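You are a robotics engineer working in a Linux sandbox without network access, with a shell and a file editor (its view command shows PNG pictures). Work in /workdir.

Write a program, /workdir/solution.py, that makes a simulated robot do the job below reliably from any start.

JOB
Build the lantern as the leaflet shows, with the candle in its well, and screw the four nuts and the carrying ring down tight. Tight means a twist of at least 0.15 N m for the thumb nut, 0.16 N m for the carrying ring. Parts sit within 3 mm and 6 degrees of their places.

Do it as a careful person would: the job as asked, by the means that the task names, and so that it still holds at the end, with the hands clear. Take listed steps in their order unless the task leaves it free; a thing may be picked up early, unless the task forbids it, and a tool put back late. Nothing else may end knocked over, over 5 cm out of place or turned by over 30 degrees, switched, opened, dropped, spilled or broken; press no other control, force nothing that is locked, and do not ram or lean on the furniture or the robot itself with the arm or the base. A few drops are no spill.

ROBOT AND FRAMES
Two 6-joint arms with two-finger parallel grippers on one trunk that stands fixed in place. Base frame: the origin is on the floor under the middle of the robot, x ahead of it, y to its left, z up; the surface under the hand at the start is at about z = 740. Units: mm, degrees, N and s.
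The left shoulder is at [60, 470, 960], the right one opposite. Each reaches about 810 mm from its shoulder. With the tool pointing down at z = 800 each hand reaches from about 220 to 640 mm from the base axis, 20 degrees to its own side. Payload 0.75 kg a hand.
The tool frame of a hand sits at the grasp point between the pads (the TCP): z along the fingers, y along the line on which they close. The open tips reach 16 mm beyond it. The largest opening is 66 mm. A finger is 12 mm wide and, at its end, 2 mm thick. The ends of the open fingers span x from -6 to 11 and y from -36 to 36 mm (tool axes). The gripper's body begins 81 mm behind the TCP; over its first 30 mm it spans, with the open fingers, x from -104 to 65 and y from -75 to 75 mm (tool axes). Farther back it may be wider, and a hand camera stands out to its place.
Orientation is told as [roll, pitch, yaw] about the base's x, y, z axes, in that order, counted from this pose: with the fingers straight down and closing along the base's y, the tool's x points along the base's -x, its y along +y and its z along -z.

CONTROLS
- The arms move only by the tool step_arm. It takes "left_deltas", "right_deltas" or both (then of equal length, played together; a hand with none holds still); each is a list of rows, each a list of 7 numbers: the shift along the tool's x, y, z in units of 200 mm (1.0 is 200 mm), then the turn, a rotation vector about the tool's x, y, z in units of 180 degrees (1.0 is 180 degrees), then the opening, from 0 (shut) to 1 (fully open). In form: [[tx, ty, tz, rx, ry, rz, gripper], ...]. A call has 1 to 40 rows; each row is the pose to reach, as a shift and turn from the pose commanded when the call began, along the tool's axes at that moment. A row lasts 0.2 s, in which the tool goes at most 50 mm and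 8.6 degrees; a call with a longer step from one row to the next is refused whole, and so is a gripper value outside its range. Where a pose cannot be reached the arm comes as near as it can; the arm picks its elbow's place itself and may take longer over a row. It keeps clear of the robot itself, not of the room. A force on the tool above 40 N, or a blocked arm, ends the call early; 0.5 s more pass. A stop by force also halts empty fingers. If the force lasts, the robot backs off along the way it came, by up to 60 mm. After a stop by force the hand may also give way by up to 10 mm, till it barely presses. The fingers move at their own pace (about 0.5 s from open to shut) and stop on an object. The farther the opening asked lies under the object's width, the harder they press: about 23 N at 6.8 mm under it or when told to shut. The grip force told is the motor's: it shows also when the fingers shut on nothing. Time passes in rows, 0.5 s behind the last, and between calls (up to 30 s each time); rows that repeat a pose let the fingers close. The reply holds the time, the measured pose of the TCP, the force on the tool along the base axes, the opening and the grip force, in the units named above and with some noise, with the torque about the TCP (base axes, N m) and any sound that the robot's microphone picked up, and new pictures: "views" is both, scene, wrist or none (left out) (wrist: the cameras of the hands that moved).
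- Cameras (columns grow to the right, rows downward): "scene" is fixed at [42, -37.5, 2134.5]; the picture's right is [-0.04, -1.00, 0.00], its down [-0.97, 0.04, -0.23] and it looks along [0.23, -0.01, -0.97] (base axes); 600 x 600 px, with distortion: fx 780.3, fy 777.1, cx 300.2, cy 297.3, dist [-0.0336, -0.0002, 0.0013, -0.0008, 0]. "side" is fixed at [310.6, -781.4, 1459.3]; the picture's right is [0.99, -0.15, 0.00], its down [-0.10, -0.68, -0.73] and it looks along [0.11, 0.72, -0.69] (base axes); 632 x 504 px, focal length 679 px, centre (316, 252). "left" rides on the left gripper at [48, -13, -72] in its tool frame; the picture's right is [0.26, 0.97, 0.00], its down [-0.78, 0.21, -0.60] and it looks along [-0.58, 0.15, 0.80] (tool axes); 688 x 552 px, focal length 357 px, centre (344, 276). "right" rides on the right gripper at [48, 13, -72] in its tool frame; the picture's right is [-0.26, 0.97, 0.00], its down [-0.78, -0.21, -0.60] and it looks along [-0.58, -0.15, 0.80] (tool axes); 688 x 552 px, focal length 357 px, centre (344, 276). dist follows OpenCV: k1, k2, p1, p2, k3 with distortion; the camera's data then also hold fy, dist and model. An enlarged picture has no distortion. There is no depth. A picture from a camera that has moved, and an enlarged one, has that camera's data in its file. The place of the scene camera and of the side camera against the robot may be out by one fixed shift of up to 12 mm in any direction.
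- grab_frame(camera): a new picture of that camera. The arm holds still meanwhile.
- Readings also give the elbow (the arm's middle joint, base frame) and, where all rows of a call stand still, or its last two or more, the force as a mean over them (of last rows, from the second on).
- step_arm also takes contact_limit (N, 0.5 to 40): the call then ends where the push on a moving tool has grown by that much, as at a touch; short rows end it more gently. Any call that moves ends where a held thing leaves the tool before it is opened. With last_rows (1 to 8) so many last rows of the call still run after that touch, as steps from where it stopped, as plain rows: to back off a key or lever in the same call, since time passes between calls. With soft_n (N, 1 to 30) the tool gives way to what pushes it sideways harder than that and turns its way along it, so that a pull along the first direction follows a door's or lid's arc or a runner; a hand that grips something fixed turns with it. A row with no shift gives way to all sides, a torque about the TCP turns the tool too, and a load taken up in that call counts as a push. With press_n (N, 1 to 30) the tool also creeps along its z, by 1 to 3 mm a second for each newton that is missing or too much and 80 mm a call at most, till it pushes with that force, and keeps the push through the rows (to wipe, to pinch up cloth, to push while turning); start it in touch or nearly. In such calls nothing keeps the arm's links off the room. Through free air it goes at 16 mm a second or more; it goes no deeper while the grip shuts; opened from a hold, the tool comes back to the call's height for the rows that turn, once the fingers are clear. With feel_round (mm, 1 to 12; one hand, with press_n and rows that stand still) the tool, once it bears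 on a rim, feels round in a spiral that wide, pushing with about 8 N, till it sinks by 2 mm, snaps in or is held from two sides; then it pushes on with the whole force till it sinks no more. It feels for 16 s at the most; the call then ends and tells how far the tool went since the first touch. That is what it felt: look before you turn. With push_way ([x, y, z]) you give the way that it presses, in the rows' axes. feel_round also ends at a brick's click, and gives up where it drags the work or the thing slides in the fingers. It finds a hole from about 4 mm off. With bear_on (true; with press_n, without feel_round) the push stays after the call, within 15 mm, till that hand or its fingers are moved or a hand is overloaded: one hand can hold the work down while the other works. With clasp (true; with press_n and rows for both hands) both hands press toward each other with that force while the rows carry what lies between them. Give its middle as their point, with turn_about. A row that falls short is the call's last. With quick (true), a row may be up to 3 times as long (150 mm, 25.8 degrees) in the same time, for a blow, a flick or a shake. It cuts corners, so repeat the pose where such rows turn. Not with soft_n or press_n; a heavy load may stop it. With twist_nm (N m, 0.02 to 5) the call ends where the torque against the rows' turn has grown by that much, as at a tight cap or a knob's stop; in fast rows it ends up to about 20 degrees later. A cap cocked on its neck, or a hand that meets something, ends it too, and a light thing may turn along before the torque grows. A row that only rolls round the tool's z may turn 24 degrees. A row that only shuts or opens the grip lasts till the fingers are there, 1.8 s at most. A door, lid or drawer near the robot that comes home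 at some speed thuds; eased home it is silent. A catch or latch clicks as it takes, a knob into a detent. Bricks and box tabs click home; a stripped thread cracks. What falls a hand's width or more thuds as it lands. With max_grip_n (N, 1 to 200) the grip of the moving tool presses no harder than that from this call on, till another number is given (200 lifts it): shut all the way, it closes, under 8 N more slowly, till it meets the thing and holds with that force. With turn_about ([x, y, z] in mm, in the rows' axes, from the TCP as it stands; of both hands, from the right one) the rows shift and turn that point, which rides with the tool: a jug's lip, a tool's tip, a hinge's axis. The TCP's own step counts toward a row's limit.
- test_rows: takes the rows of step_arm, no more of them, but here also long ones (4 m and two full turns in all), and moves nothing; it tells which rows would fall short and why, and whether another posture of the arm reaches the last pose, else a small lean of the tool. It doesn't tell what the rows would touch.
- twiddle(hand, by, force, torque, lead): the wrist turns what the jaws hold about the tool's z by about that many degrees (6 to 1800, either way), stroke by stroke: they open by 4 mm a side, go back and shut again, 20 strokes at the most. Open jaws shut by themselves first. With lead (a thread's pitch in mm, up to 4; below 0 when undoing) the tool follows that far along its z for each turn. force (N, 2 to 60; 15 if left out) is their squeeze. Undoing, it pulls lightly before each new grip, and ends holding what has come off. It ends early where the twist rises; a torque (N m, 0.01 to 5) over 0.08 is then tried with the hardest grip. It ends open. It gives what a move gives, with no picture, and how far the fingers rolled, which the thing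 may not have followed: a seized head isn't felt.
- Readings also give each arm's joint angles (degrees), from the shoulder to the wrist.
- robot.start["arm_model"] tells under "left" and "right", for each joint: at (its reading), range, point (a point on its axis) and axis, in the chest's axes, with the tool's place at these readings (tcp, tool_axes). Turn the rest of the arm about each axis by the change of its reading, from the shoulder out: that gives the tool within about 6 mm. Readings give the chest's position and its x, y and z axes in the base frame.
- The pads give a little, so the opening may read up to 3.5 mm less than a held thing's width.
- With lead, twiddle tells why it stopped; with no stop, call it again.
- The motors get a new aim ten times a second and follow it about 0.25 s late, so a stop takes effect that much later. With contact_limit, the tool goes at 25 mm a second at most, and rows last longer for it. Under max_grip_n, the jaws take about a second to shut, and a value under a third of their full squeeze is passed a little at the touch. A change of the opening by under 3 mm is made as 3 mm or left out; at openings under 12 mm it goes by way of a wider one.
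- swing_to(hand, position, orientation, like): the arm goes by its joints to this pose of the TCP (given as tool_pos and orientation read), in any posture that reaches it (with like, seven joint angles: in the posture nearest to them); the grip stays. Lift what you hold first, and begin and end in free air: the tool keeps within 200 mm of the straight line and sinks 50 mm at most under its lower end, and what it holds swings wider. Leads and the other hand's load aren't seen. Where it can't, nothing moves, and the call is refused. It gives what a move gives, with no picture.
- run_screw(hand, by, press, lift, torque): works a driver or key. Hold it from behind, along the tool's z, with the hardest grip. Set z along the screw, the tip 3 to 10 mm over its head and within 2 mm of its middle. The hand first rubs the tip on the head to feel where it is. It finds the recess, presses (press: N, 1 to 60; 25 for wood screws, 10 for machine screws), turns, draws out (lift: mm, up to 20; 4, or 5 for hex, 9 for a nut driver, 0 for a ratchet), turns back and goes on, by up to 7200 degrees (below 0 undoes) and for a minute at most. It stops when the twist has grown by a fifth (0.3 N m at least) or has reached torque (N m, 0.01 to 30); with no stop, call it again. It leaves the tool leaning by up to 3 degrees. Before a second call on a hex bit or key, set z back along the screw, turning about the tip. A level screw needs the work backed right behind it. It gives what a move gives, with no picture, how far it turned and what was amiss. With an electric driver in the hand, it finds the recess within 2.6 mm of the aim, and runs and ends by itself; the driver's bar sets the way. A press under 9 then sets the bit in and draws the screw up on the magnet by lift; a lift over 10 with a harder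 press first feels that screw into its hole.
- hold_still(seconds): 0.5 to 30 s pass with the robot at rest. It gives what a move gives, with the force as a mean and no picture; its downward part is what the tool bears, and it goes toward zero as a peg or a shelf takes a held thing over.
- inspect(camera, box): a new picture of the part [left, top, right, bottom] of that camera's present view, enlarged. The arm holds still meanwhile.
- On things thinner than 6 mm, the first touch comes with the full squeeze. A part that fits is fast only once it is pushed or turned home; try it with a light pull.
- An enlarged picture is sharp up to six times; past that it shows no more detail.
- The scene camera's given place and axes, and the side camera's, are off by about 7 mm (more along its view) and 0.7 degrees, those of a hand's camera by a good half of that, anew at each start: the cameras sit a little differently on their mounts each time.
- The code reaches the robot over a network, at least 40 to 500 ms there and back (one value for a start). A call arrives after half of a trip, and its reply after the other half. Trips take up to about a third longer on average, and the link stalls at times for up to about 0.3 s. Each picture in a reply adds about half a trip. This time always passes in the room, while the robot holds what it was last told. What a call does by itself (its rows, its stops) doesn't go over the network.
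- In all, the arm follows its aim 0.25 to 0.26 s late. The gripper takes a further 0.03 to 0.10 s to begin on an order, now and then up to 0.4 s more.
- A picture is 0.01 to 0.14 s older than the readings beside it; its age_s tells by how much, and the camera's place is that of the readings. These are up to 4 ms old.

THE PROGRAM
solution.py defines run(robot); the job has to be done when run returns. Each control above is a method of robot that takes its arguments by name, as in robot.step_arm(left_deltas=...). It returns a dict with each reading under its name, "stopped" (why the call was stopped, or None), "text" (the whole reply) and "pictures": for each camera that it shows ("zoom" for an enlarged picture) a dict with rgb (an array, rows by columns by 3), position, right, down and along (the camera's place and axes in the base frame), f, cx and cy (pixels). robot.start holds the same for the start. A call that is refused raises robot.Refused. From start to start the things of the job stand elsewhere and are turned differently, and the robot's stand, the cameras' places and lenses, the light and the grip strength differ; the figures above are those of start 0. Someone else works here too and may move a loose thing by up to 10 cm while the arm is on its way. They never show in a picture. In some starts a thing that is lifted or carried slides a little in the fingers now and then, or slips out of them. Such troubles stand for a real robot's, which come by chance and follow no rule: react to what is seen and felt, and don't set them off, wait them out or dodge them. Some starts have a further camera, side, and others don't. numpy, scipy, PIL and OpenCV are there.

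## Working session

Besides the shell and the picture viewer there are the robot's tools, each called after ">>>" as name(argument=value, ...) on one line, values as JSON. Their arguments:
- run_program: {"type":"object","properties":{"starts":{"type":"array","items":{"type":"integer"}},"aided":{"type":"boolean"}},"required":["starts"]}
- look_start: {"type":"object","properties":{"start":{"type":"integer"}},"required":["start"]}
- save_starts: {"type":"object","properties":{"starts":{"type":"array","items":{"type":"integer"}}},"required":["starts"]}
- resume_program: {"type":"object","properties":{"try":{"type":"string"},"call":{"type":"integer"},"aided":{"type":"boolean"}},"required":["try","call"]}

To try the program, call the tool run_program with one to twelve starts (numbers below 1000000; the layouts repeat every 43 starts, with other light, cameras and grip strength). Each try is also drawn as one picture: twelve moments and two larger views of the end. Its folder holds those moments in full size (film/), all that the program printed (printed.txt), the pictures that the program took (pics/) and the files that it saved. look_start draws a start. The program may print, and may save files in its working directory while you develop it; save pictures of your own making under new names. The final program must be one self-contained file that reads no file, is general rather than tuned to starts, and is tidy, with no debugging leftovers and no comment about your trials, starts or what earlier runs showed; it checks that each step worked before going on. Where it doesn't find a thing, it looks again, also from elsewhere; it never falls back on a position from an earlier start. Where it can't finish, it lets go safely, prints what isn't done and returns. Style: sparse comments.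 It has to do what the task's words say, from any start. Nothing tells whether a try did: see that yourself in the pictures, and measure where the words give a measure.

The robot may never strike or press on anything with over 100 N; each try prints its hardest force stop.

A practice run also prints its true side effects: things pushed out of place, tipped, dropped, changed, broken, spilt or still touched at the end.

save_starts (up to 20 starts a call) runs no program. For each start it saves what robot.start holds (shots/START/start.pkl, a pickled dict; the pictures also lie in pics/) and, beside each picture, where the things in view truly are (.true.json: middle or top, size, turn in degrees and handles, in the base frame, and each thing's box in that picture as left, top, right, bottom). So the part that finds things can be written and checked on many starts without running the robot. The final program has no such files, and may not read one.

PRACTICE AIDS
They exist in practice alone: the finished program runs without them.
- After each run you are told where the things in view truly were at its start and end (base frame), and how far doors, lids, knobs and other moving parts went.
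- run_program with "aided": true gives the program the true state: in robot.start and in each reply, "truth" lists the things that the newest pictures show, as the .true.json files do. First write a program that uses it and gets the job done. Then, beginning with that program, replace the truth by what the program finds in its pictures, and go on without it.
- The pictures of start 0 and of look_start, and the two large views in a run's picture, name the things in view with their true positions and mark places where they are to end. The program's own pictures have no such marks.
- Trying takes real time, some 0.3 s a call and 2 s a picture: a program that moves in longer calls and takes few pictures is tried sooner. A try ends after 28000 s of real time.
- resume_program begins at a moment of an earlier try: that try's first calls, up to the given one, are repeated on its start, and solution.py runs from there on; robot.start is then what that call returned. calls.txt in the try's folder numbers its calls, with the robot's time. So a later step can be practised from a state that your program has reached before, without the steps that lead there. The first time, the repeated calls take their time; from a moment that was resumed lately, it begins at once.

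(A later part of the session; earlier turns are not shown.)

View /workdir/view/a.png

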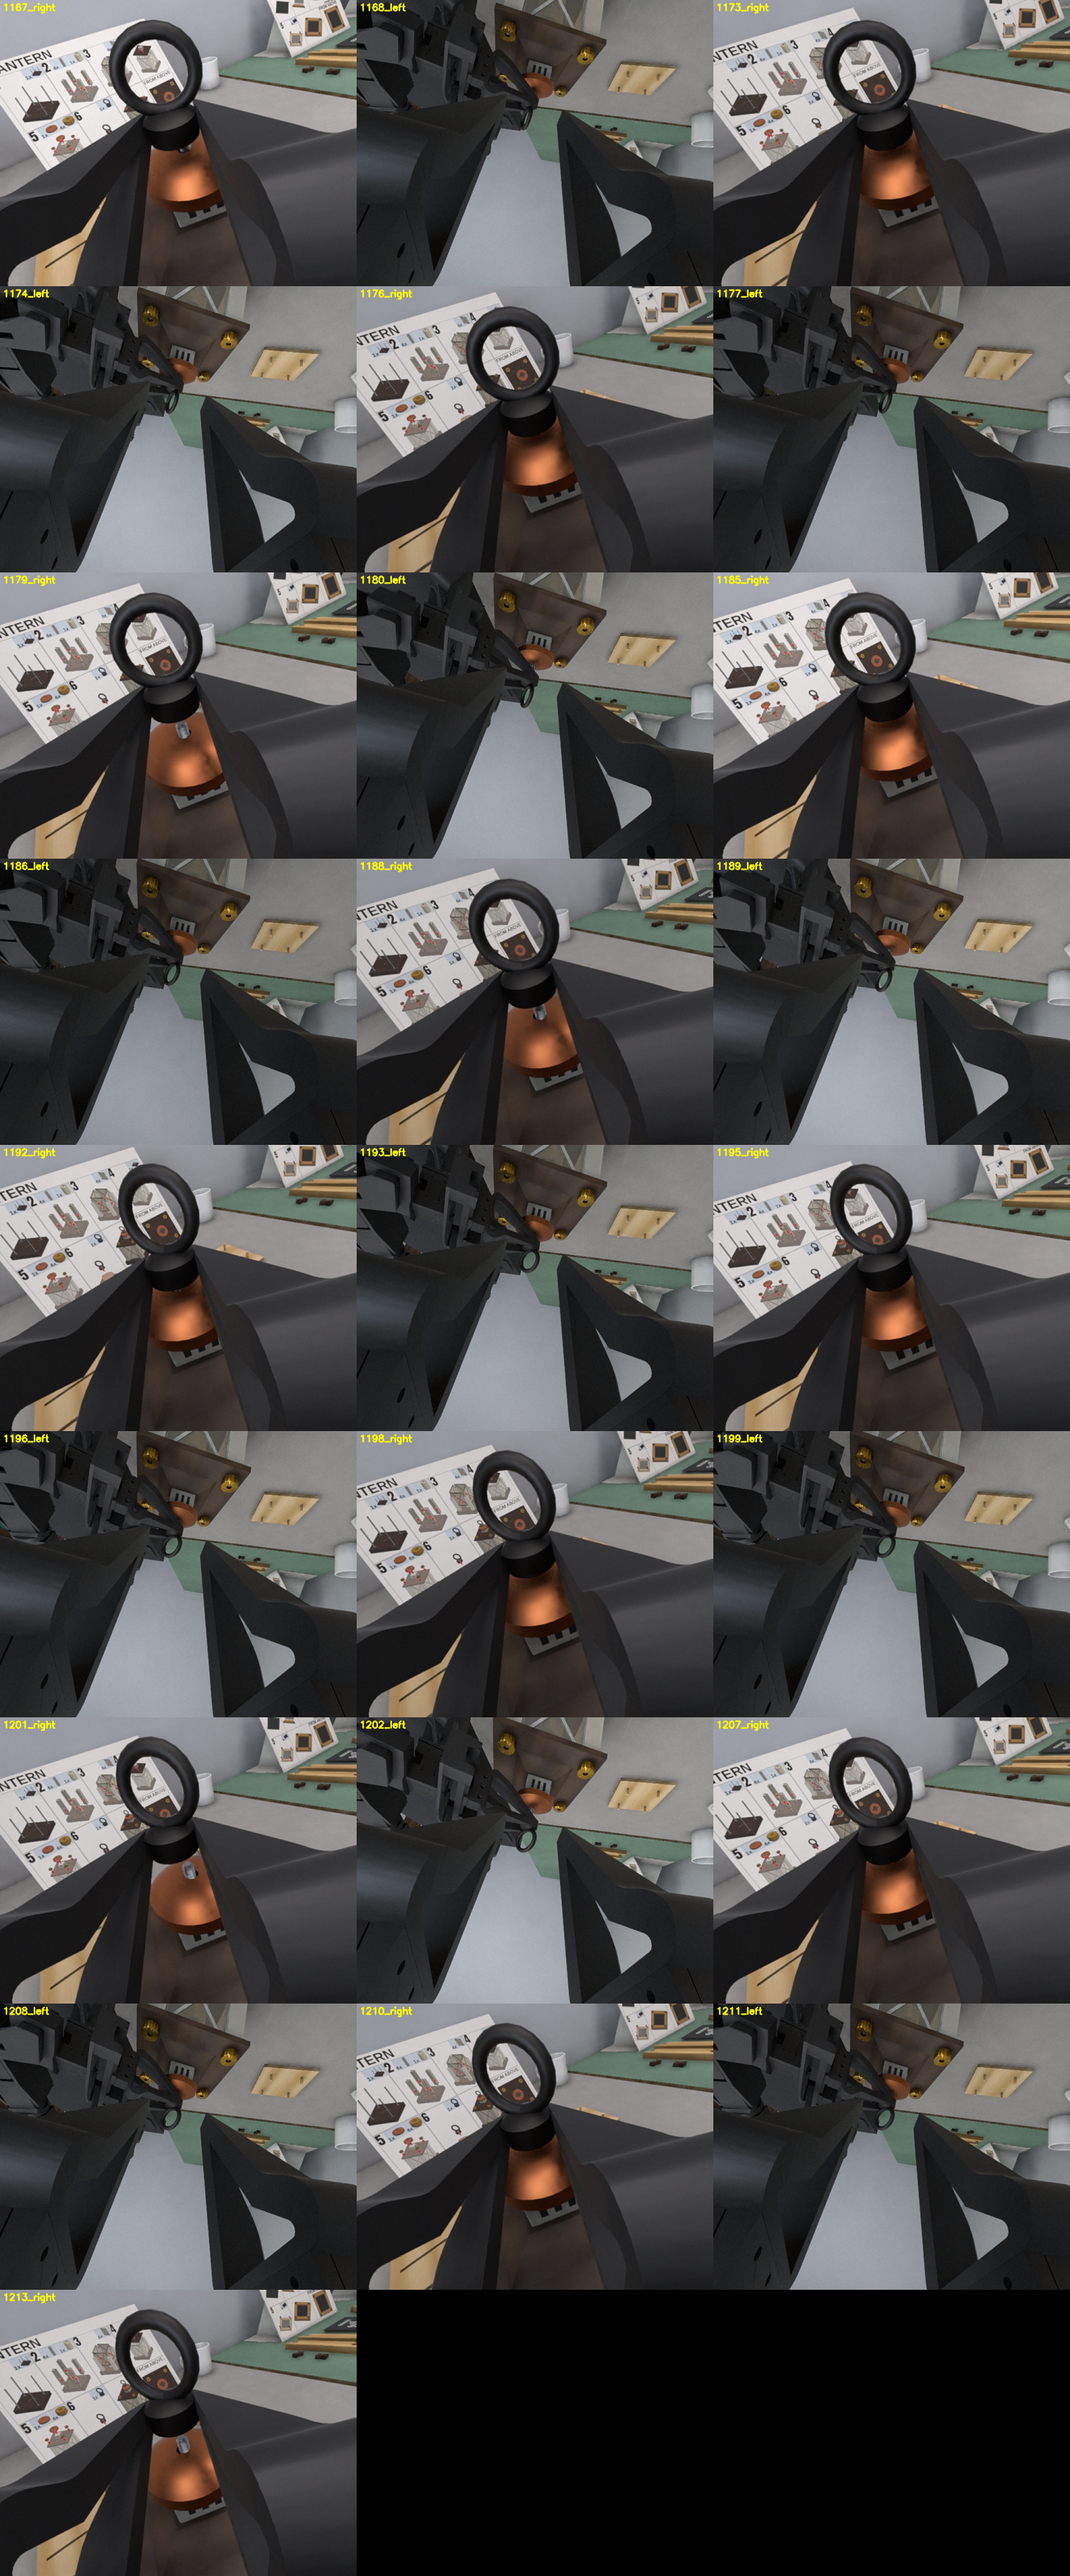

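```bash
cd /workdir; md5sum solution.py dev/final_v10.py dev/sol.py; wc -l dev/src/*.py
```

```text
bec840e112ceaee740f8d67a15f7439f  solution.py
bec840e112ceaee740f8d67a15f7439f  dev/final_v10.py
bec840e112ceaee740f8d67a15f7439f  dev/sol.py
   146 dev/src/10_geom.py
   287 dev/src/20_shapes.py
   162 dev/src/30_view.py
   347 dev/src/40_world.py
   234 dev/src/45_find.py
   242 dev/src/50_arm.py
   236 dev/src/60_plan.py
   289 dev/src/70_hands.py
   565 dev/src/80_job.py
  2508 total
```

```bash
cd /workdir; cat dev/src/70_hands.py
```

```text
# ---------------------------------------------------------------- seeing and handling

BIG = ("base", "rack", "board", "roof")
SMALL = ("candle", "cowl", "nut", "ring")


class Moved(Trouble):
    """A part is not where it was planned to be taken."""


class Lost(Trouble):
    """A part is not to be found."""


class Hands:
    """Looking, travelling, taking and letting go."""

    def __init__(self, robot):
        self.robot, self.world = robot, World()
        self.arms = [Arm(robot, self.world, hand) for hand in SIDE]
        self.base = self.world.one("base")
        self.cameras = {name: Frame(self.world, View(picture).told, None, (7, 7, 12, 0.7, 0.7, 0.7))
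                        for name, picture in robot.start["pictures"].items() if name not in SIDE}
        self.front, self.area, self.places = 170.0, AREA, None

    def sight(self, name):
        def enlarge(box):
            return View(self.robot.inspect(camera=name, box=box)["pictures"]["zoom"])
        return Sight(self.world, View(self.robot.grab_frame(camera=name)["pictures"][name]), self.cameras[name], enlarge)

    def look(self, arm, *wanted, wary=True):
        """Corrects the estimate by a picture of the hand's camera. Returns the bodies that were seen."""
        world, view, camera, seen = self.world, arm.picture(), arm.camera, []
        marks = [b for b in world.bodies if b.kind in BIG and b.parent is None]
        apart = [b for b in wanted if b not in marks]
        if max(np.sqrt(np.diag(b.doubt_in(camera))[:3]).max() for b in marks[:2]) > 6:
            world.measure(view, camera, [b for mark in marks for b in mark.load()], noise=ROUGH_NOISE, least=0.45)
        for body in sorted(marks, key=lambda b: b in wanted):
            group = [b for b in body.load() if b.kind != "pane" and not any(map(b.under, apart))]
            if world.measure(view, camera, group if body is self.base else [body], wary=wary and body in wanted).good:
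                seen.append(body)
        for body in apart:
            edge_on = body.kind == "pane" and abs(unit(camera.p - body.middle) @ body.T[:3, 1]) < 0.3
            group = [b for b in body.load() if b is body or b not in apart]
            if world.measure(view, camera, group, 0.5, wary and body is apart[-1],
                             noise=EDGE_ON_NOISE if edge_on else FIT_NOISE).good:
                seen.append(body)
        return seen

    def eyes(self, arm, body):
        """This hand and one that stands by, the one that sees the body better first."""
        eyes = [arm] + [other for other in self.arms if other is not arm and not other.parked]
        return eyes[::-1] if body.kind == "pane" else eyes

    def sees(self, arm, body):
        seen = False
        for eye in self.eyes(arm, body):
            seen |= body in self.look(eye, body, wary=not seen)
        return seen

    def stand_by(self, arm, point, facing, weight):
        """Brings the free hand to where it sees a point from the side, best along facing, clear of the working arm."""
        other = next(other for other in self.arms if other is not arm)
        self.park(other)
        relief, lens = Relief(self.world, walls=arm.skin()), other.camera.local
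        ray, options = lens[:3, :3] @ unit((0, -0.25, 1)), []
        for toward in range(0, 360, 12):
            for tilt in (22, 32, 42):
                R = rot(toward * Z) @ rot(-tilt * Y) @ TOOL_DOWN
                askew = weight * (1 - abs(R @ ray @ facing)) ** 2
                options += [(askew + far / 60, pose(point - R @ (lens[:3, 3] + far * ray), R))
                            for far in (230, 270, 310, 360) if askew < 4.3]
        costs, poses = map(np.array, zip(*options))
        costs = costs + 0.5 * other.strain(poses) + 3 * self.world.obstructed(point, poses[:, :3] @ lens[:, 3], arm.held, arm)
        for q in other.solve(poses[np.argsort(costs)[:np.isfinite(costs).sum()]]):
            if relief.room(other.skin(q), 40) > 25:
                path = other.curve(route(other, q, Relief(self.world), 1050))
                if all(relief.room(other.skin(at), 30) > 10 for at in path):
                    return other.play(path + path[-1:])

    def park(self, *arms):
        arms = [arm for arm in arms if not arm.parked]
        if arms:
            relief = Relief(self.world) if self.world.bodies else None
            play({arm: arm.curve(route(arm, PARKED, relief, 1050) if relief else [raised(arm, arm.T, 1060), PARKED])
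                  for arm in arms})

    def travel(self, arm, T, alone=True):
        if alone:
            self.park(*(other for other in self.arms if other is not arm))
        floor = 1050 if arm.q[0] < -30 else 0
        path = arm.curve(route(arm, arm.solve(T), Relief(self.world), floor))
        if arm.play(path + path[-1:]):
            raise Trouble("the arm was stopped on its way")

    def peer(self, arm, point, distance=290, roll=0, body=None):
        """Brings a hand to where its camera shows a point above the fingers. Tells whether there is such a pose."""
        toward, lens = np.degrees(np.arctan2(*(point - shoulder(arm.hand))[1::-1])), arm.camera.local
        ray, options = lens[:3, :3] @ unit((0, -0.3, 1)), []
        for yaw in range(-150, 151, 30):
            for tilt in range(-15, 50, 15):
                R = rot(tilt * np.cross(-Z, heading(toward))) @ rot((0, 0, toward + yaw)) @ TOOL_DOWN
                options += [(abs(yaw - roll) / 25 + abs(far - distance) / 40, pose(point - R @ (lens[:3, 3] + far * ray), R))
                            for far in range(distance - 40, distance + 200, 40)]
        costs, poses = map(np.array, zip(*options))
        costs = costs + arm.strain(poses) + np.where(poses[:, 2, 3] < 1000, np.inf, 0)
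        if body:
            costs += 5 * self.world.obstructed(point, poses[:, :3] @ lens[:, 3], body)
        if np.isfinite(costs.min()):
            arm.opening = MAX_GAP
            self.travel(arm, poses[costs.argmin()])
        return np.isfinite(costs.min())

    def nearest_arms(self, point):
        return sorted(self.arms, key=lambda arm: norm(point - shoulder(arm.hand)))

    def best_arm(self, point):
        return min(self.arms, key=lambda arm: arm.strain(upright(arm, point)))

    def calibrate(self, arm):
        """Learns how the arm's readings are out, from views of the parts with the wrist in several postures."""
        marks = [b for b in self.world.bodies if b.kind in BIG]
        point = (self.base.p + min(marks, key=lambda b: norm(b.p - shoulder(arm.hand))).p) / 2
        for roll in (-90, 0, 90):
            self.peer(arm, point, 330, roll)
            arm.sight_fingers(arm.picture())
            self.look(arm)

    def discover(self, sight, bodies):
        """Looks for the lost ones of some bodies in a picture: in seats that they were near, on the table, in other seats."""
        world, given_up = self.world, set()
        for body in bodies:
            if not body.found and body.kind not in given_up:
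                body.tumbled = any(b.tumbled for b in world.parts[body.kind] if b.seat is None)
                last, ways, areas, relief = body.T, ways_to_rest(body.kind)[:1], [self.area], None
                if body.tumbled:
                    ways, relief = ways_to_rest(body.kind), Relief(world, world.parts["leaflet"])
                    areas.insert(0, np.clip(body.p[:2] + np.outer((-1, 1), (90, 90)), *self.area))
                seats = [s for s in world.slots.get(body.kind, []) + world.seats.get(body.kind, [])
                         if self.places is not None and s.empty]
                near = [s for s in seats if norm(s.T[:3, 3] - body.p) < 30 or min(s.T[2, 3], body.p[2]) > TABLE + 130]
                if not (sight.finds_in(body, near) or any(sight.discover(body, ways, area, relief) for area in areas)
                        or sight.finds_in(body, [s for s in seats if s not in near])):
                    body.local = last
                    given_up.add(body.kind)
        return all(body.found for body in bodies)

    def hand_sight(self, arm):
        if self.base.found:
            self.look(arm)
        return Sight(self.world, arm.view if self.base.found else arm.picture(), arm.camera)

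    def sights(self, body):
        """Pictures that may show a lost body: of the fixed cameras, of where it was, and of all the table."""
        last = body.middle
        for name in self.cameras:
            self.park(*self.arms)
            yield self.sight(name)
        points = sorted(grid((240, -520), (660, 460), 190).reshape(-1, 3), key=lambda point: norm(point - last))
        points = sorted(points[:6], key=lambda p: p[1]) + sorted(points[6:], key=lambda p: p[1])
        if self.places is not None:
            below = np.r_[last[:2], Relief(self.world).height(last, 0) + 10]
            for arm, roll in product(self.nearest_arms(last), (0, 150)):
                if self.peer(arm, below, roll=roll):
                    yield self.hand_sight(arm)
        for roll in (0, 120):
            for point in points:
                arm = self.nearest_arms(point)[0]
                if self.peer(arm, point, roll=roll):
                    yield self.hand_sight(arm)
            body.tumbled = body.kind not in BIG

    def examine(self, body):
        """Makes sure from near by that a body has been found, and how it lies."""
        seen, ways = body.T, ways_to_rest(body.kind)
        if len(ways) == 1:
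            return True
        for arm, roll in product(self.nearest_arms(body.p), (0, 150)):
            body.rest(seen)
            if self.peer(arm, body.middle, 220, roll, body):
                if self.hand_sight(arm).identifies(body, ways, Relief(self.world, [body, self.world.one("leaflet")])):
                    return True
        body.forget()
        return False

    def search(self, bodies):
        """Looks for lost things until all are found."""
        lost = [body for body in bodies if not body.found]
        for sight in self.sights(lost[0]) if lost else ():
            before = [body.T for body in lost]
            self.discover(sight, lost)
            for body, T in zip(lost, before):
                if body.found and body.tumbled and body.parent is None and not self.examine(body):
                    body.local = T
            lost = [body for body in lost if not body.found]
            if not lost:
                return
        if lost:
            raise Lost(f"the {lost[0].kind} was not found")

    def map_table(self):
        """The places between the parts, and in front of them, where something may be set down."""
        P = np.vstack([apply(b.T, b.shape.points) for b in self.world.bodies if b.kind != "leaflet"])[:, :2]
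        self.area = np.maximum(P.min(0) - 130, (max(self.front - 10, 172), AREA[0][1])), np.minimum(P.max(0) + 130, AREA[1])
        P = np.vstack([P, P * (0, 1)])
        planes = ConvexHull(P).equations
        places = grid((max(self.front + 35, 225), AREA[0][1]), AREA[1], 12).reshape(-1, 3)
        self.places = places[(places[:, :2] @ planes[:, :2].T + planes[:, 2]).max(1) < -20]

    def read_grooves(self, post, view, camera, bonus, noise=FIT_NOISE):
        """Turns a post's estimate to where its grooves fit best."""
        others = [post.local @ flat(0, 0, 0, yaw) for yaw in (90, 180, 270)]
        if self.world.prefer(view, camera, post, others, bonus, noise):
            post.put(post.local, post.parent, (1, 1, 0.3, 0.2, 0.2, 1.5))

    def set_down(self, arm, body, target):
        """Stands a held body on the table."""
        self.travel(arm, shifted(target, 25 * Z) @ inv(body.local))
        self.check_hold(arm, body)
        body.slacken(2)
        self.look(arm, body)
        T = target @ inv(body.local)
        arm.move(shifted(T, 3 * Z), step=10)
        arm.sway(T, PAD, (1, 2), (0, 0), rows=2, lead_in=arm.line(T, 2))
        self.let_go(arm, body, arm.width + 14)
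        body.rest(level(body.T, ways_to_rest(body.kind)), 3, 4)
        self.confirm(arm, body)

    def approach(self, arm, body, T, alone=True):
        """Brings a hand to T, over a body, and makes sure that the body is still there."""
        before = body.T
        self.travel(arm, T, alone)
        body.nudge(1.5, 1.5)
        self.confirm(arm, body)
        if body.kind == "post" and lean_of(body.T) < 30:
            self.read_grooves(body, arm.view, arm.camera, 3)
        if body.kind == "nut" and body.parent is None and body.tumbled:
            if self.world.prefer(arm.view, arm.camera, body, [body.local @ pose(13 * Z, rot(180 * Y))], 3, ROUGH_NOISE):
                body.rest(body.T)
        if norm(body.p - before[:3, 3]) > 12 or norm(rotvec(inv(before) @ body.T)) > 12:
            raise Moved(f"the {body.kind} has moved")

    def reach_for(self, move, body):
        goal = body.T @ move.taken
        move.arm.opening = move.opening
        self.approach(move.arm, body, shifted(goal, standoff(body, body.T, goal) * Z))

    def confirm(self, arm, body):
        """Makes sure that a body is at or near its estimate."""
        if not self.sees(arm, body):
            sight = Sight(self.world, arm.view, arm.camera)
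            if body is not self.base:
                body.forget()
            found = sight.track(body) if body.found else self.discover(sight, [body])
            raise (Moved if found else Trouble)(f"the {body.kind} is not where it was")

    def close_on(self, move, body):
        arm, goal = move.arm, body.T @ move.taken
        arm.move(shifted(goal, 4 * Z), step=18)
        if arm.force[2] < 10:
            arm.move(goal, step=3)
            arm.settle(goal, PAD, 1.5, 2)
            if move.press:
                arm.sway(goal, PAD, (move.press, move.press), (0, 0), rows=2)
            arm.shut(move.width)
        if not arm.gripping:
            body.nudge(5, 5)
            body.fumbles.append(goal)
            raise Trouble(f"the {body.kind} was not grasped")
        body.pinch, body.tumbled = move.held, True
        body.square(arm.tool)

    def lift(self, arm, body):
        arm.move(shifted(arm.T, (34 if body.kind in ("pane", "post") else 22) * Z), step=15)
        self.check_hold(arm, body)

    @staticmethod
    def check_hold(arm, body):
        if not arm.gripping:
            raise Trouble(f"the {body.kind} is not in the fingers")

    def let_go(self, arm, body, opening):
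        """Eases off, opens and draws the hand up."""
        arm.play([arm.q], free=False)
        body.attach(None)
        arm.grip(min(opening, MAX_GAP))
        arm.move(shifted(arm.T, standoff(body, body.T, arm.T) * Z), step=15)
```

```bash
cd /workdir; sed -n 1,300p dev/src/80_job.py
```

```text
# ---------------------------------------------------------------- the lantern

# A twist (N m) as high as the second shows at once that a screw is tight; a lower one has to be met several times.
TIGHT = (0.165, 0.24)


def ways_to_set_down(body):
    """Groups of poses in which a part may be left on the table: nearer to upright if it can, or else as it lies."""
    rests, up = [rest for rest, _ in ways_to_rest(body.kind)], body.T[2, :3]
    same = [rest for rest in rests if rest[2, :3] @ up > 0.8]
    if body.kind == "pane":
        return []
    if body.kind == "ring" or lean_of(body.T) < 30:
        return [same or rests]
    if body.kind != "nut":
        return [rests[:1], same or rests[1:]]
    # a nut is turned a quarter at a time, and tips over the last few degrees by itself
    rolled = [rests[2] @ flat(0, 0, 0, roll) for roll in range(0, 360, 60)]
    goals, same = (rolled, rests[1:2]) if lean_of(body.T) > 135 else (rests[:1], rolled)
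    return [[resting("nut", rotvec(goal[:3, :3] @ rot(12 * unit(np.cross(up, goal[2, :3]))))) for goal in goals], same]


class Job(Hands):
    def __init__(self, robot):
        super().__init__(robot)
        self.seats = self.world.seats
        self.surveyed, self.site, self.home = False, None, None

    def survey(self):
        parts = [body for kind in BIG + SMALL for body in self.world.parts[kind]]
        self.park(*self.arms)
        sights = [self.sight(name) for name in self.cameras]
        for sight in sights:
            self.discover(sight, parts[:4])
        self.search(parts[:4])
        P = np.vstack([apply(body.T, body.shape.points) for body in parts[:4]])[:, :2]
        self.area = np.clip((P.min(0) - 190, P.max(0) + 190), *AREA)
        any(sight.find_leaflet() for sight in sights)
        for sight in sights[1:]:
            for body in parts[:4]:
                sight.confirms(body, near=(12, 3))
        for sight in sights:
            self.discover(sight, parts)
        self.front = sights[0].table_front()
        for post in self.world.parts["post"]:
            self.read_grooves(post, sights[0].close_up([post]), sights[0].camera, 1.5, ROUGH_NOISE)
        for arm in self.arms:
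            self.calibrate(arm)
        self.search(parts)
        self.map_table()
        self.surveyed = True

    def site_costs(self, sites):
        """How awkward it is to screw at each of these poses of the base, and how near other things are."""
        world = self.world
        small = [body for kind in SMALL for body in world.parts[kind]]
        relief = Relief(world, [self.base] + small)
        foot = Solid(box((-72, -72, 0), (72, 72, 1))).skin(24) @ sites[:, :3, :3].transpose(0, 2, 1) + sites[:, None, :3, 3]
        costs = sum(weight * (relief.height(foot, margin).max(1) > TABLE + 1)
                    for margin, weight in ((10, 1000), (26, 3), (44, 1)))
        spare = foot[..., 0].min(1) - self.front
        costs = costs + np.maximum(20 - spare, 0) / 10 + 1000 * (spare < 0) * (norm(sites[:, :3, 3] - self.base.p) > 1)
        for body in small:
            inside = abs(np.einsum("nji,nj->ni", sites[:, :3, :3], body.middle - sites[:, :3, 3])[:, :2]).max(1)
            costs = costs + 1.5 * (inside < 100 + body.shape.solids[0].radius)
        for point in [(50 * a, 50 * b, 185) for a, b in CORNERS] + [(0, 0, 255)]:
            at = sites[:, :3, :3] @ point + sites[:, :3, 3]
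            costs = costs + np.min([arm.strain(upright(arm, at)) for arm in self.arms], 0)
        return costs

    def choose_site(self):
        """Where the lantern is best built."""
        here = self.base.T
        places = grid((240, here[1, 3] - 140), (480, here[1, 3] + 140), 10).reshape(-1, 3)
        sites = np.array([here] + [flat(*p, yaw) for p in places for yaw in range(0, 90, 15)])
        costs = self.site_costs(sites) + norm(sites[:, :3, 3] - here[:3, 3]) / 120
        costs[0] += 1000 if lean_of(here) > 2.5 else -3.5
        picked = [k for k in np.argsort(costs)[:600:4] if costs[k] < 500]
        sites, costs = sites[picked], costs[picked]
        for kind in ("post", "pane", "roof"):
            targets = [T for site in sites for T in self.seat_targets(kind, site)]
            bodies = self.world.parts[kind]
            table = np.array([least_costs(self.arms, body, targets, self.seats[kind][0].entry + 12) for body in bodies])
            table = table.reshape(len(bodies), len(sites), len(bodies), -1).min(3).transpose(1, 0, 2)
            costs = costs + [0.7 * t[linear_sum_assignment(t)].sum() for t in table]
        best, least = here, np.inf
        for k in np.argsort(costs)[:15]:
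            if costs[k] < least:
                carry = plan_carry(self.arms, self.base, sites[k], self.cleared(sites[k]))[0] if picked[k] else 5
                if costs[k] + 0.3 * (carry - 5) < least:
                    best, least = sites[k], costs[k] + 0.3 * (carry - 5)
        return best

    def in_the_way(self, site):
        """The small parts that lie on the site, or too near it to be taken later."""
        found = []
        for body in (b for kind in SMALL for b in self.world.parts[kind]):
            gap = abs(apply(inv(site) @ body.T, body.shape.points)[:, :2]).max(1).min() - 72
            if gap < 25 or (gap < 90 and not self.can_take(body, body.T, site)):
                found.append(body)
        return found

    def cleared(self, site):
        small = [b for kind in SMALL for b in self.world.parts[kind]]
        return Relief(self.world, [self.base] + [b for b in small if abs(apply(inv(site), b.middle)[:2]).max() < 100])

    def seat_targets(self, kind, site=None, only=None):
        """The poses that a part of this kind may be brought to, with the lantern at site."""
        found = []
        for seat in [only] if only else self.seats[kind]:
            local = seat.local if seat.parent is self.base else self.seats["roof"][0].local @ seat.local
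            if seat.body is None:
                found += seat.targets(seat.T if site is None else site @ local)
        return found

    def can_take(self, body, T, site=None, seat=None):
        """The best move of a body from T to its seat: now, or once the lantern stands at site."""
        targets, rise = self.seat_targets(body.kind, site, seat), self.seats[body.kind][0].entry + 12
        before = Relief(self.world, [body] + [self.base] * (site is not None), site)
        after = before if site is None else Relief(self.world, self.world.bodies)
        return plan_move(self.arms, body, T, targets[::1 + len(targets) // 30], rise, before, after, True)

    def make_room(self):
        self.search([body for kind in BIG + SMALL for body in self.world.parts[kind]])
        self.site = self.choose_site()
        for body in self.in_the_way(self.site):
            self.ferry(body)
        if norm(self.site[:3, 3] - self.base.p) > 3:
            self.move_base()
        self.site, self.home = None, self.base.T

    def free_places(self, body, rest, relief):
        """Where on the table there is room for a body in the pose rest, the handiest places first."""
        size = int(norm(apply(rest, body.shape.points)[:, :2]).max())
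        places = self.places[relief.height(self.places, size + 18) < TABLE + 1]
        strain = np.min([arm.strain(upright(arm, places + 20 * Z)) for arm in self.arms], 0).clip(0, 9)
        hemmed = sum(relief.height(places, size + margin) > TABLE + 30 for margin in (36, 60, 90))
        picked = []
        for place in places[np.argsort(norm(places - body.p) / 150 + strain + hemmed)]:
            if len(picked) < 30 and all(norm(place - other) > 40 for other in picked):
                picked.append(place)
        return picked

    def stopovers(self, body):
        """Free slots, and then free places on the table: for each, the poses that the body may take there."""
        for slot in self.world.slots.get(body.kind, []):
            if slot.empty and lean_of(body.T) < 30:
                yield slot, slot.targets()
        for rests in ways_to_set_down(body):
            rests = [shifted(rest, -apply(rest, body.shape.middle) * (1, 1, 0)) for rest in rests]
            for place in self.free_places(body, rests[0], Relief(self.world, [body], self.site)):
                yield None, [flat(*place, yaw) @ rest for rest in rests for yaw in range(0, 360, 30)]

    def ferries(self, body, seat, margin):
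        """Moves to stopovers, each with its slot and the cost of going on from there to the seat."""
        def onward(T):
            T = T if slot else level(T, ways_to_rest(body.kind))
            move = self.can_take(body, T, self.site, seat)
            if not move and body.kind in ("post", "candle") and lean_of(T) > 30:
                stands = [flat(*apply(T, body.shape.middle)[:2], TABLE, yaw) for yaw in range(0, 360, 30)]
                move = plan_move(self.arms, body, T, stands, 30, after, after)
                return 45 + move.cost if move else 100
            return move.cost if move else 60 + lean_of(T) / 4

        before, after, options = Relief(self.world, [body]), Relief(self.world, [body], self.site), []
        for slot, targets in self.stopovers(body):
            move = plan_move(self.arms, body, body.T, targets, 30, before, after, margin=margin)
            if move and lean_of(move.target) > 30:
                costs = np.resize([onward(T) for T in targets[:12]], len(targets))
                targets = [T for T, cost in zip(targets, costs) if cost < min(costs) + 5]
                move = plan_move(self.arms, body, body.T, targets, 30, before, after, margin=margin) or move
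            if move:
                options.append((move, slot, onward(move.target)))
            if sum(1 if cost < 60 else 0.3 for _, _, cost in options) >= 4:
                break
        return options

    def choose_top(self, post):
        """A lying post's ends are alike: the one that is handier to stand it up by becomes its top."""
        def effort(T):
            post.rest(T)
            return min((0.5 * move.cost + onward for move, _, onward in self.ferries(post, None, 0)), default=np.inf)

        post.rest(min((post.T, post.T @ pose(120 * Z, rot(180 * Y))), key=effort))

    def ferry(self, body, seat=None, limit=np.inf):
        """Sets a part down where it is easier than limit to bring it to its seat. Tells whether it did."""
        if body.kind == "post" and lean_of(body.T) > 30:
            self.choose_top(body)
        options = [option for option in self.ferries(body, seat, 4) if option[2] < limit]
        if limit < np.inf and (not options or body.ferried > 1):
            return False
        options = options or self.ferries(body, seat, 0)
        if not options or body.ferried > 9:
            body.forget()
            raise Trouble(f"the {body.kind} cannot be brought to its place")
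        move, slot, _ = min(options, key=lambda option: 0.5 * option[0].cost + option[2])
        self.reach_for(move, body)
        self.close_on(move, body)
        self.stow(move.arm, body, slot, move.target)
        body.ferried += 1
        return True

    def stow(self, arm, body, slot, target):
        if slot:
            self.insert(arm, body, slot, target)
        else:
            self.lift(arm, body)
            self.set_down(arm, body, target)

    def move_base(self):
        """Carries the base to the site with both hands."""
        base, grasps = self.base, GRASPS["base"]
        _, way, holds = plan_carry(self.arms, base, self.site, Relief(self.world, [base]))
        if way is None:
            raise Trouble("the base cannot be carried")
        for arm, G in zip(self.arms, holds):
            arm.opening = grasps.opening
            self.approach(arm, base, shifted(base.T @ G, 45 * Z), alone=arm is self.arms[0])
        way[0], way[1] = base.T, shifted(base.T, (way[1][2, 3] - TABLE) * Z)
        goals = [base.T @ G for G in holds]
        play({arm: arm.line(T, 12) for arm, T in zip(self.arms, goals)})
        for arm, T in zip(self.arms, goals):
            arm.settle(T, PAD, 1.2, 3)
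        for arm in self.arms:
            arm.shut(grasps.width)
            self.check_hold(arm, base)
        way = [between(A, B, t) for A, B in zip(way, way[1:]) for t in np.linspace(0, 1, 2 + int(norm(B[:3, 3] - A[:3, 3]) / 8))[1:]]
        stopped = play({arm: [arm.solve(T @ G) for T in way + way[-1:]] for arm, G in zip(self.arms, holds)}, free=False)
        base.rest(level(between(*(arm.T @ inv(G) for arm, G in zip(self.arms, holds)), 0.5), ways_to_rest("base")), 4, 2)
        for arm in self.arms:
            arm.play([arm.q], free=False)
            arm.grip(grasps.opening)
        play({arm: arm.line(shifted(arm.T, 45 * Z), 12) for arm in self.arms})
        self.confirm(self.arms[0], base)
        if stopped:
            raise Trouble("the base did not arrive")

    def choose(self, kind):
        """The next part of a kind, its seat and the way there, if there is one."""
        loose = [b for b in self.world.parts[kind] if b.seat is None]
        self.search(loose)
        loose.sort(key=lambda b: norm(b.p - shoulder(self.nearest_arms(b.p)[0].hand)))
        seats = [seat for seat in self.seats[kind] if seat.body is None]
        rise = seats[0].entry + 12
        table = np.array([[least_costs(self.arms, body, seat.targets(), rise).min() for seat in seats] for body in loose])
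        pairs = [(body, seat) for body in loose for seat in seats if norm((body.p - seat.T[:3, 3])[:2]) < 15]
        pairs += [(body, seats[k]) for body, k in zip(loose, linear_sum_assignment(table)[1])]
        for body, seat in pairs + [(body, seat) for body in loose for seat in seats]:
            relief = Relief(self.world, [body])
            move = plan_move(self.arms, body, body.T, seat.targets(), rise, relief, relief, True)
            if move:
                return body, seat, move
            if kind == "post" and seat.guides(body) and abs(seat.miss(body)[2]) < 8:
                return body, seat, None
        return loose[0], None, None

    def install(self, kind):
        body, seat, move = self.choose(kind)
        if seat is None:
            return self.ferry(body)
        if move is None:
            arm, at = self.best_arm(body.p + 120 * Z), body.p + 170 * Z
            self.approach(arm, body, upright(arm, at))
            if not seat.takes(body):
                return self.make_way(body)
        elif move.cost > 13 and not seat.guides(body) and self.ferry(body, seat, move.cost - 5):
            return
        else:
            self.reach_for(move, body)
            if not seat.takes(body):
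                self.close_on(move, body)
                self.insert(move.arm, body, seat, move.target)
        body.attach(seat.parent)
        self.world.assume(body, seat.nearest(body), (0.5, 0.5, 20 if seat.thread else 0.05, 0.2, 0.2, 2))
        body.seat = seat
        if kind == "pane":
            self.review_posts(self.eyes(move.arm, body)[0], body)

    def review_posts(self, arm, pane):
        """Notes the posts beside a pane that the hand's last picture shows lifted onto the rims of their sockets."""
        for seat in self.seats["post"]:
            post = seat.body
            beside = post and norm(post.p - pane.p) < 60
            if beside and self.world.prefer(arm.view, arm.camera, post, [shifted(seat.local, 5 * Z)], 5):
                post.seat = None
                post.loosen((0.5, 0.5, 3, 0.5, 0.5, 5))

    def make_way(self, post):
        """Takes out one of the panes that hem a post in."""
        panes = [pane for pane in self.world.parts["pane"] if pane.seat and norm(pane.p - post.p) < 60]
        if not panes:
            raise Trouble("the post cannot be grasped")
        panes[-1].seat = None
        self.ferry(panes[-1])

    def insert(self, arm, body, seat, target):
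        """Brings a held body into a seat or slot, lets go and checks that it stays."""
```

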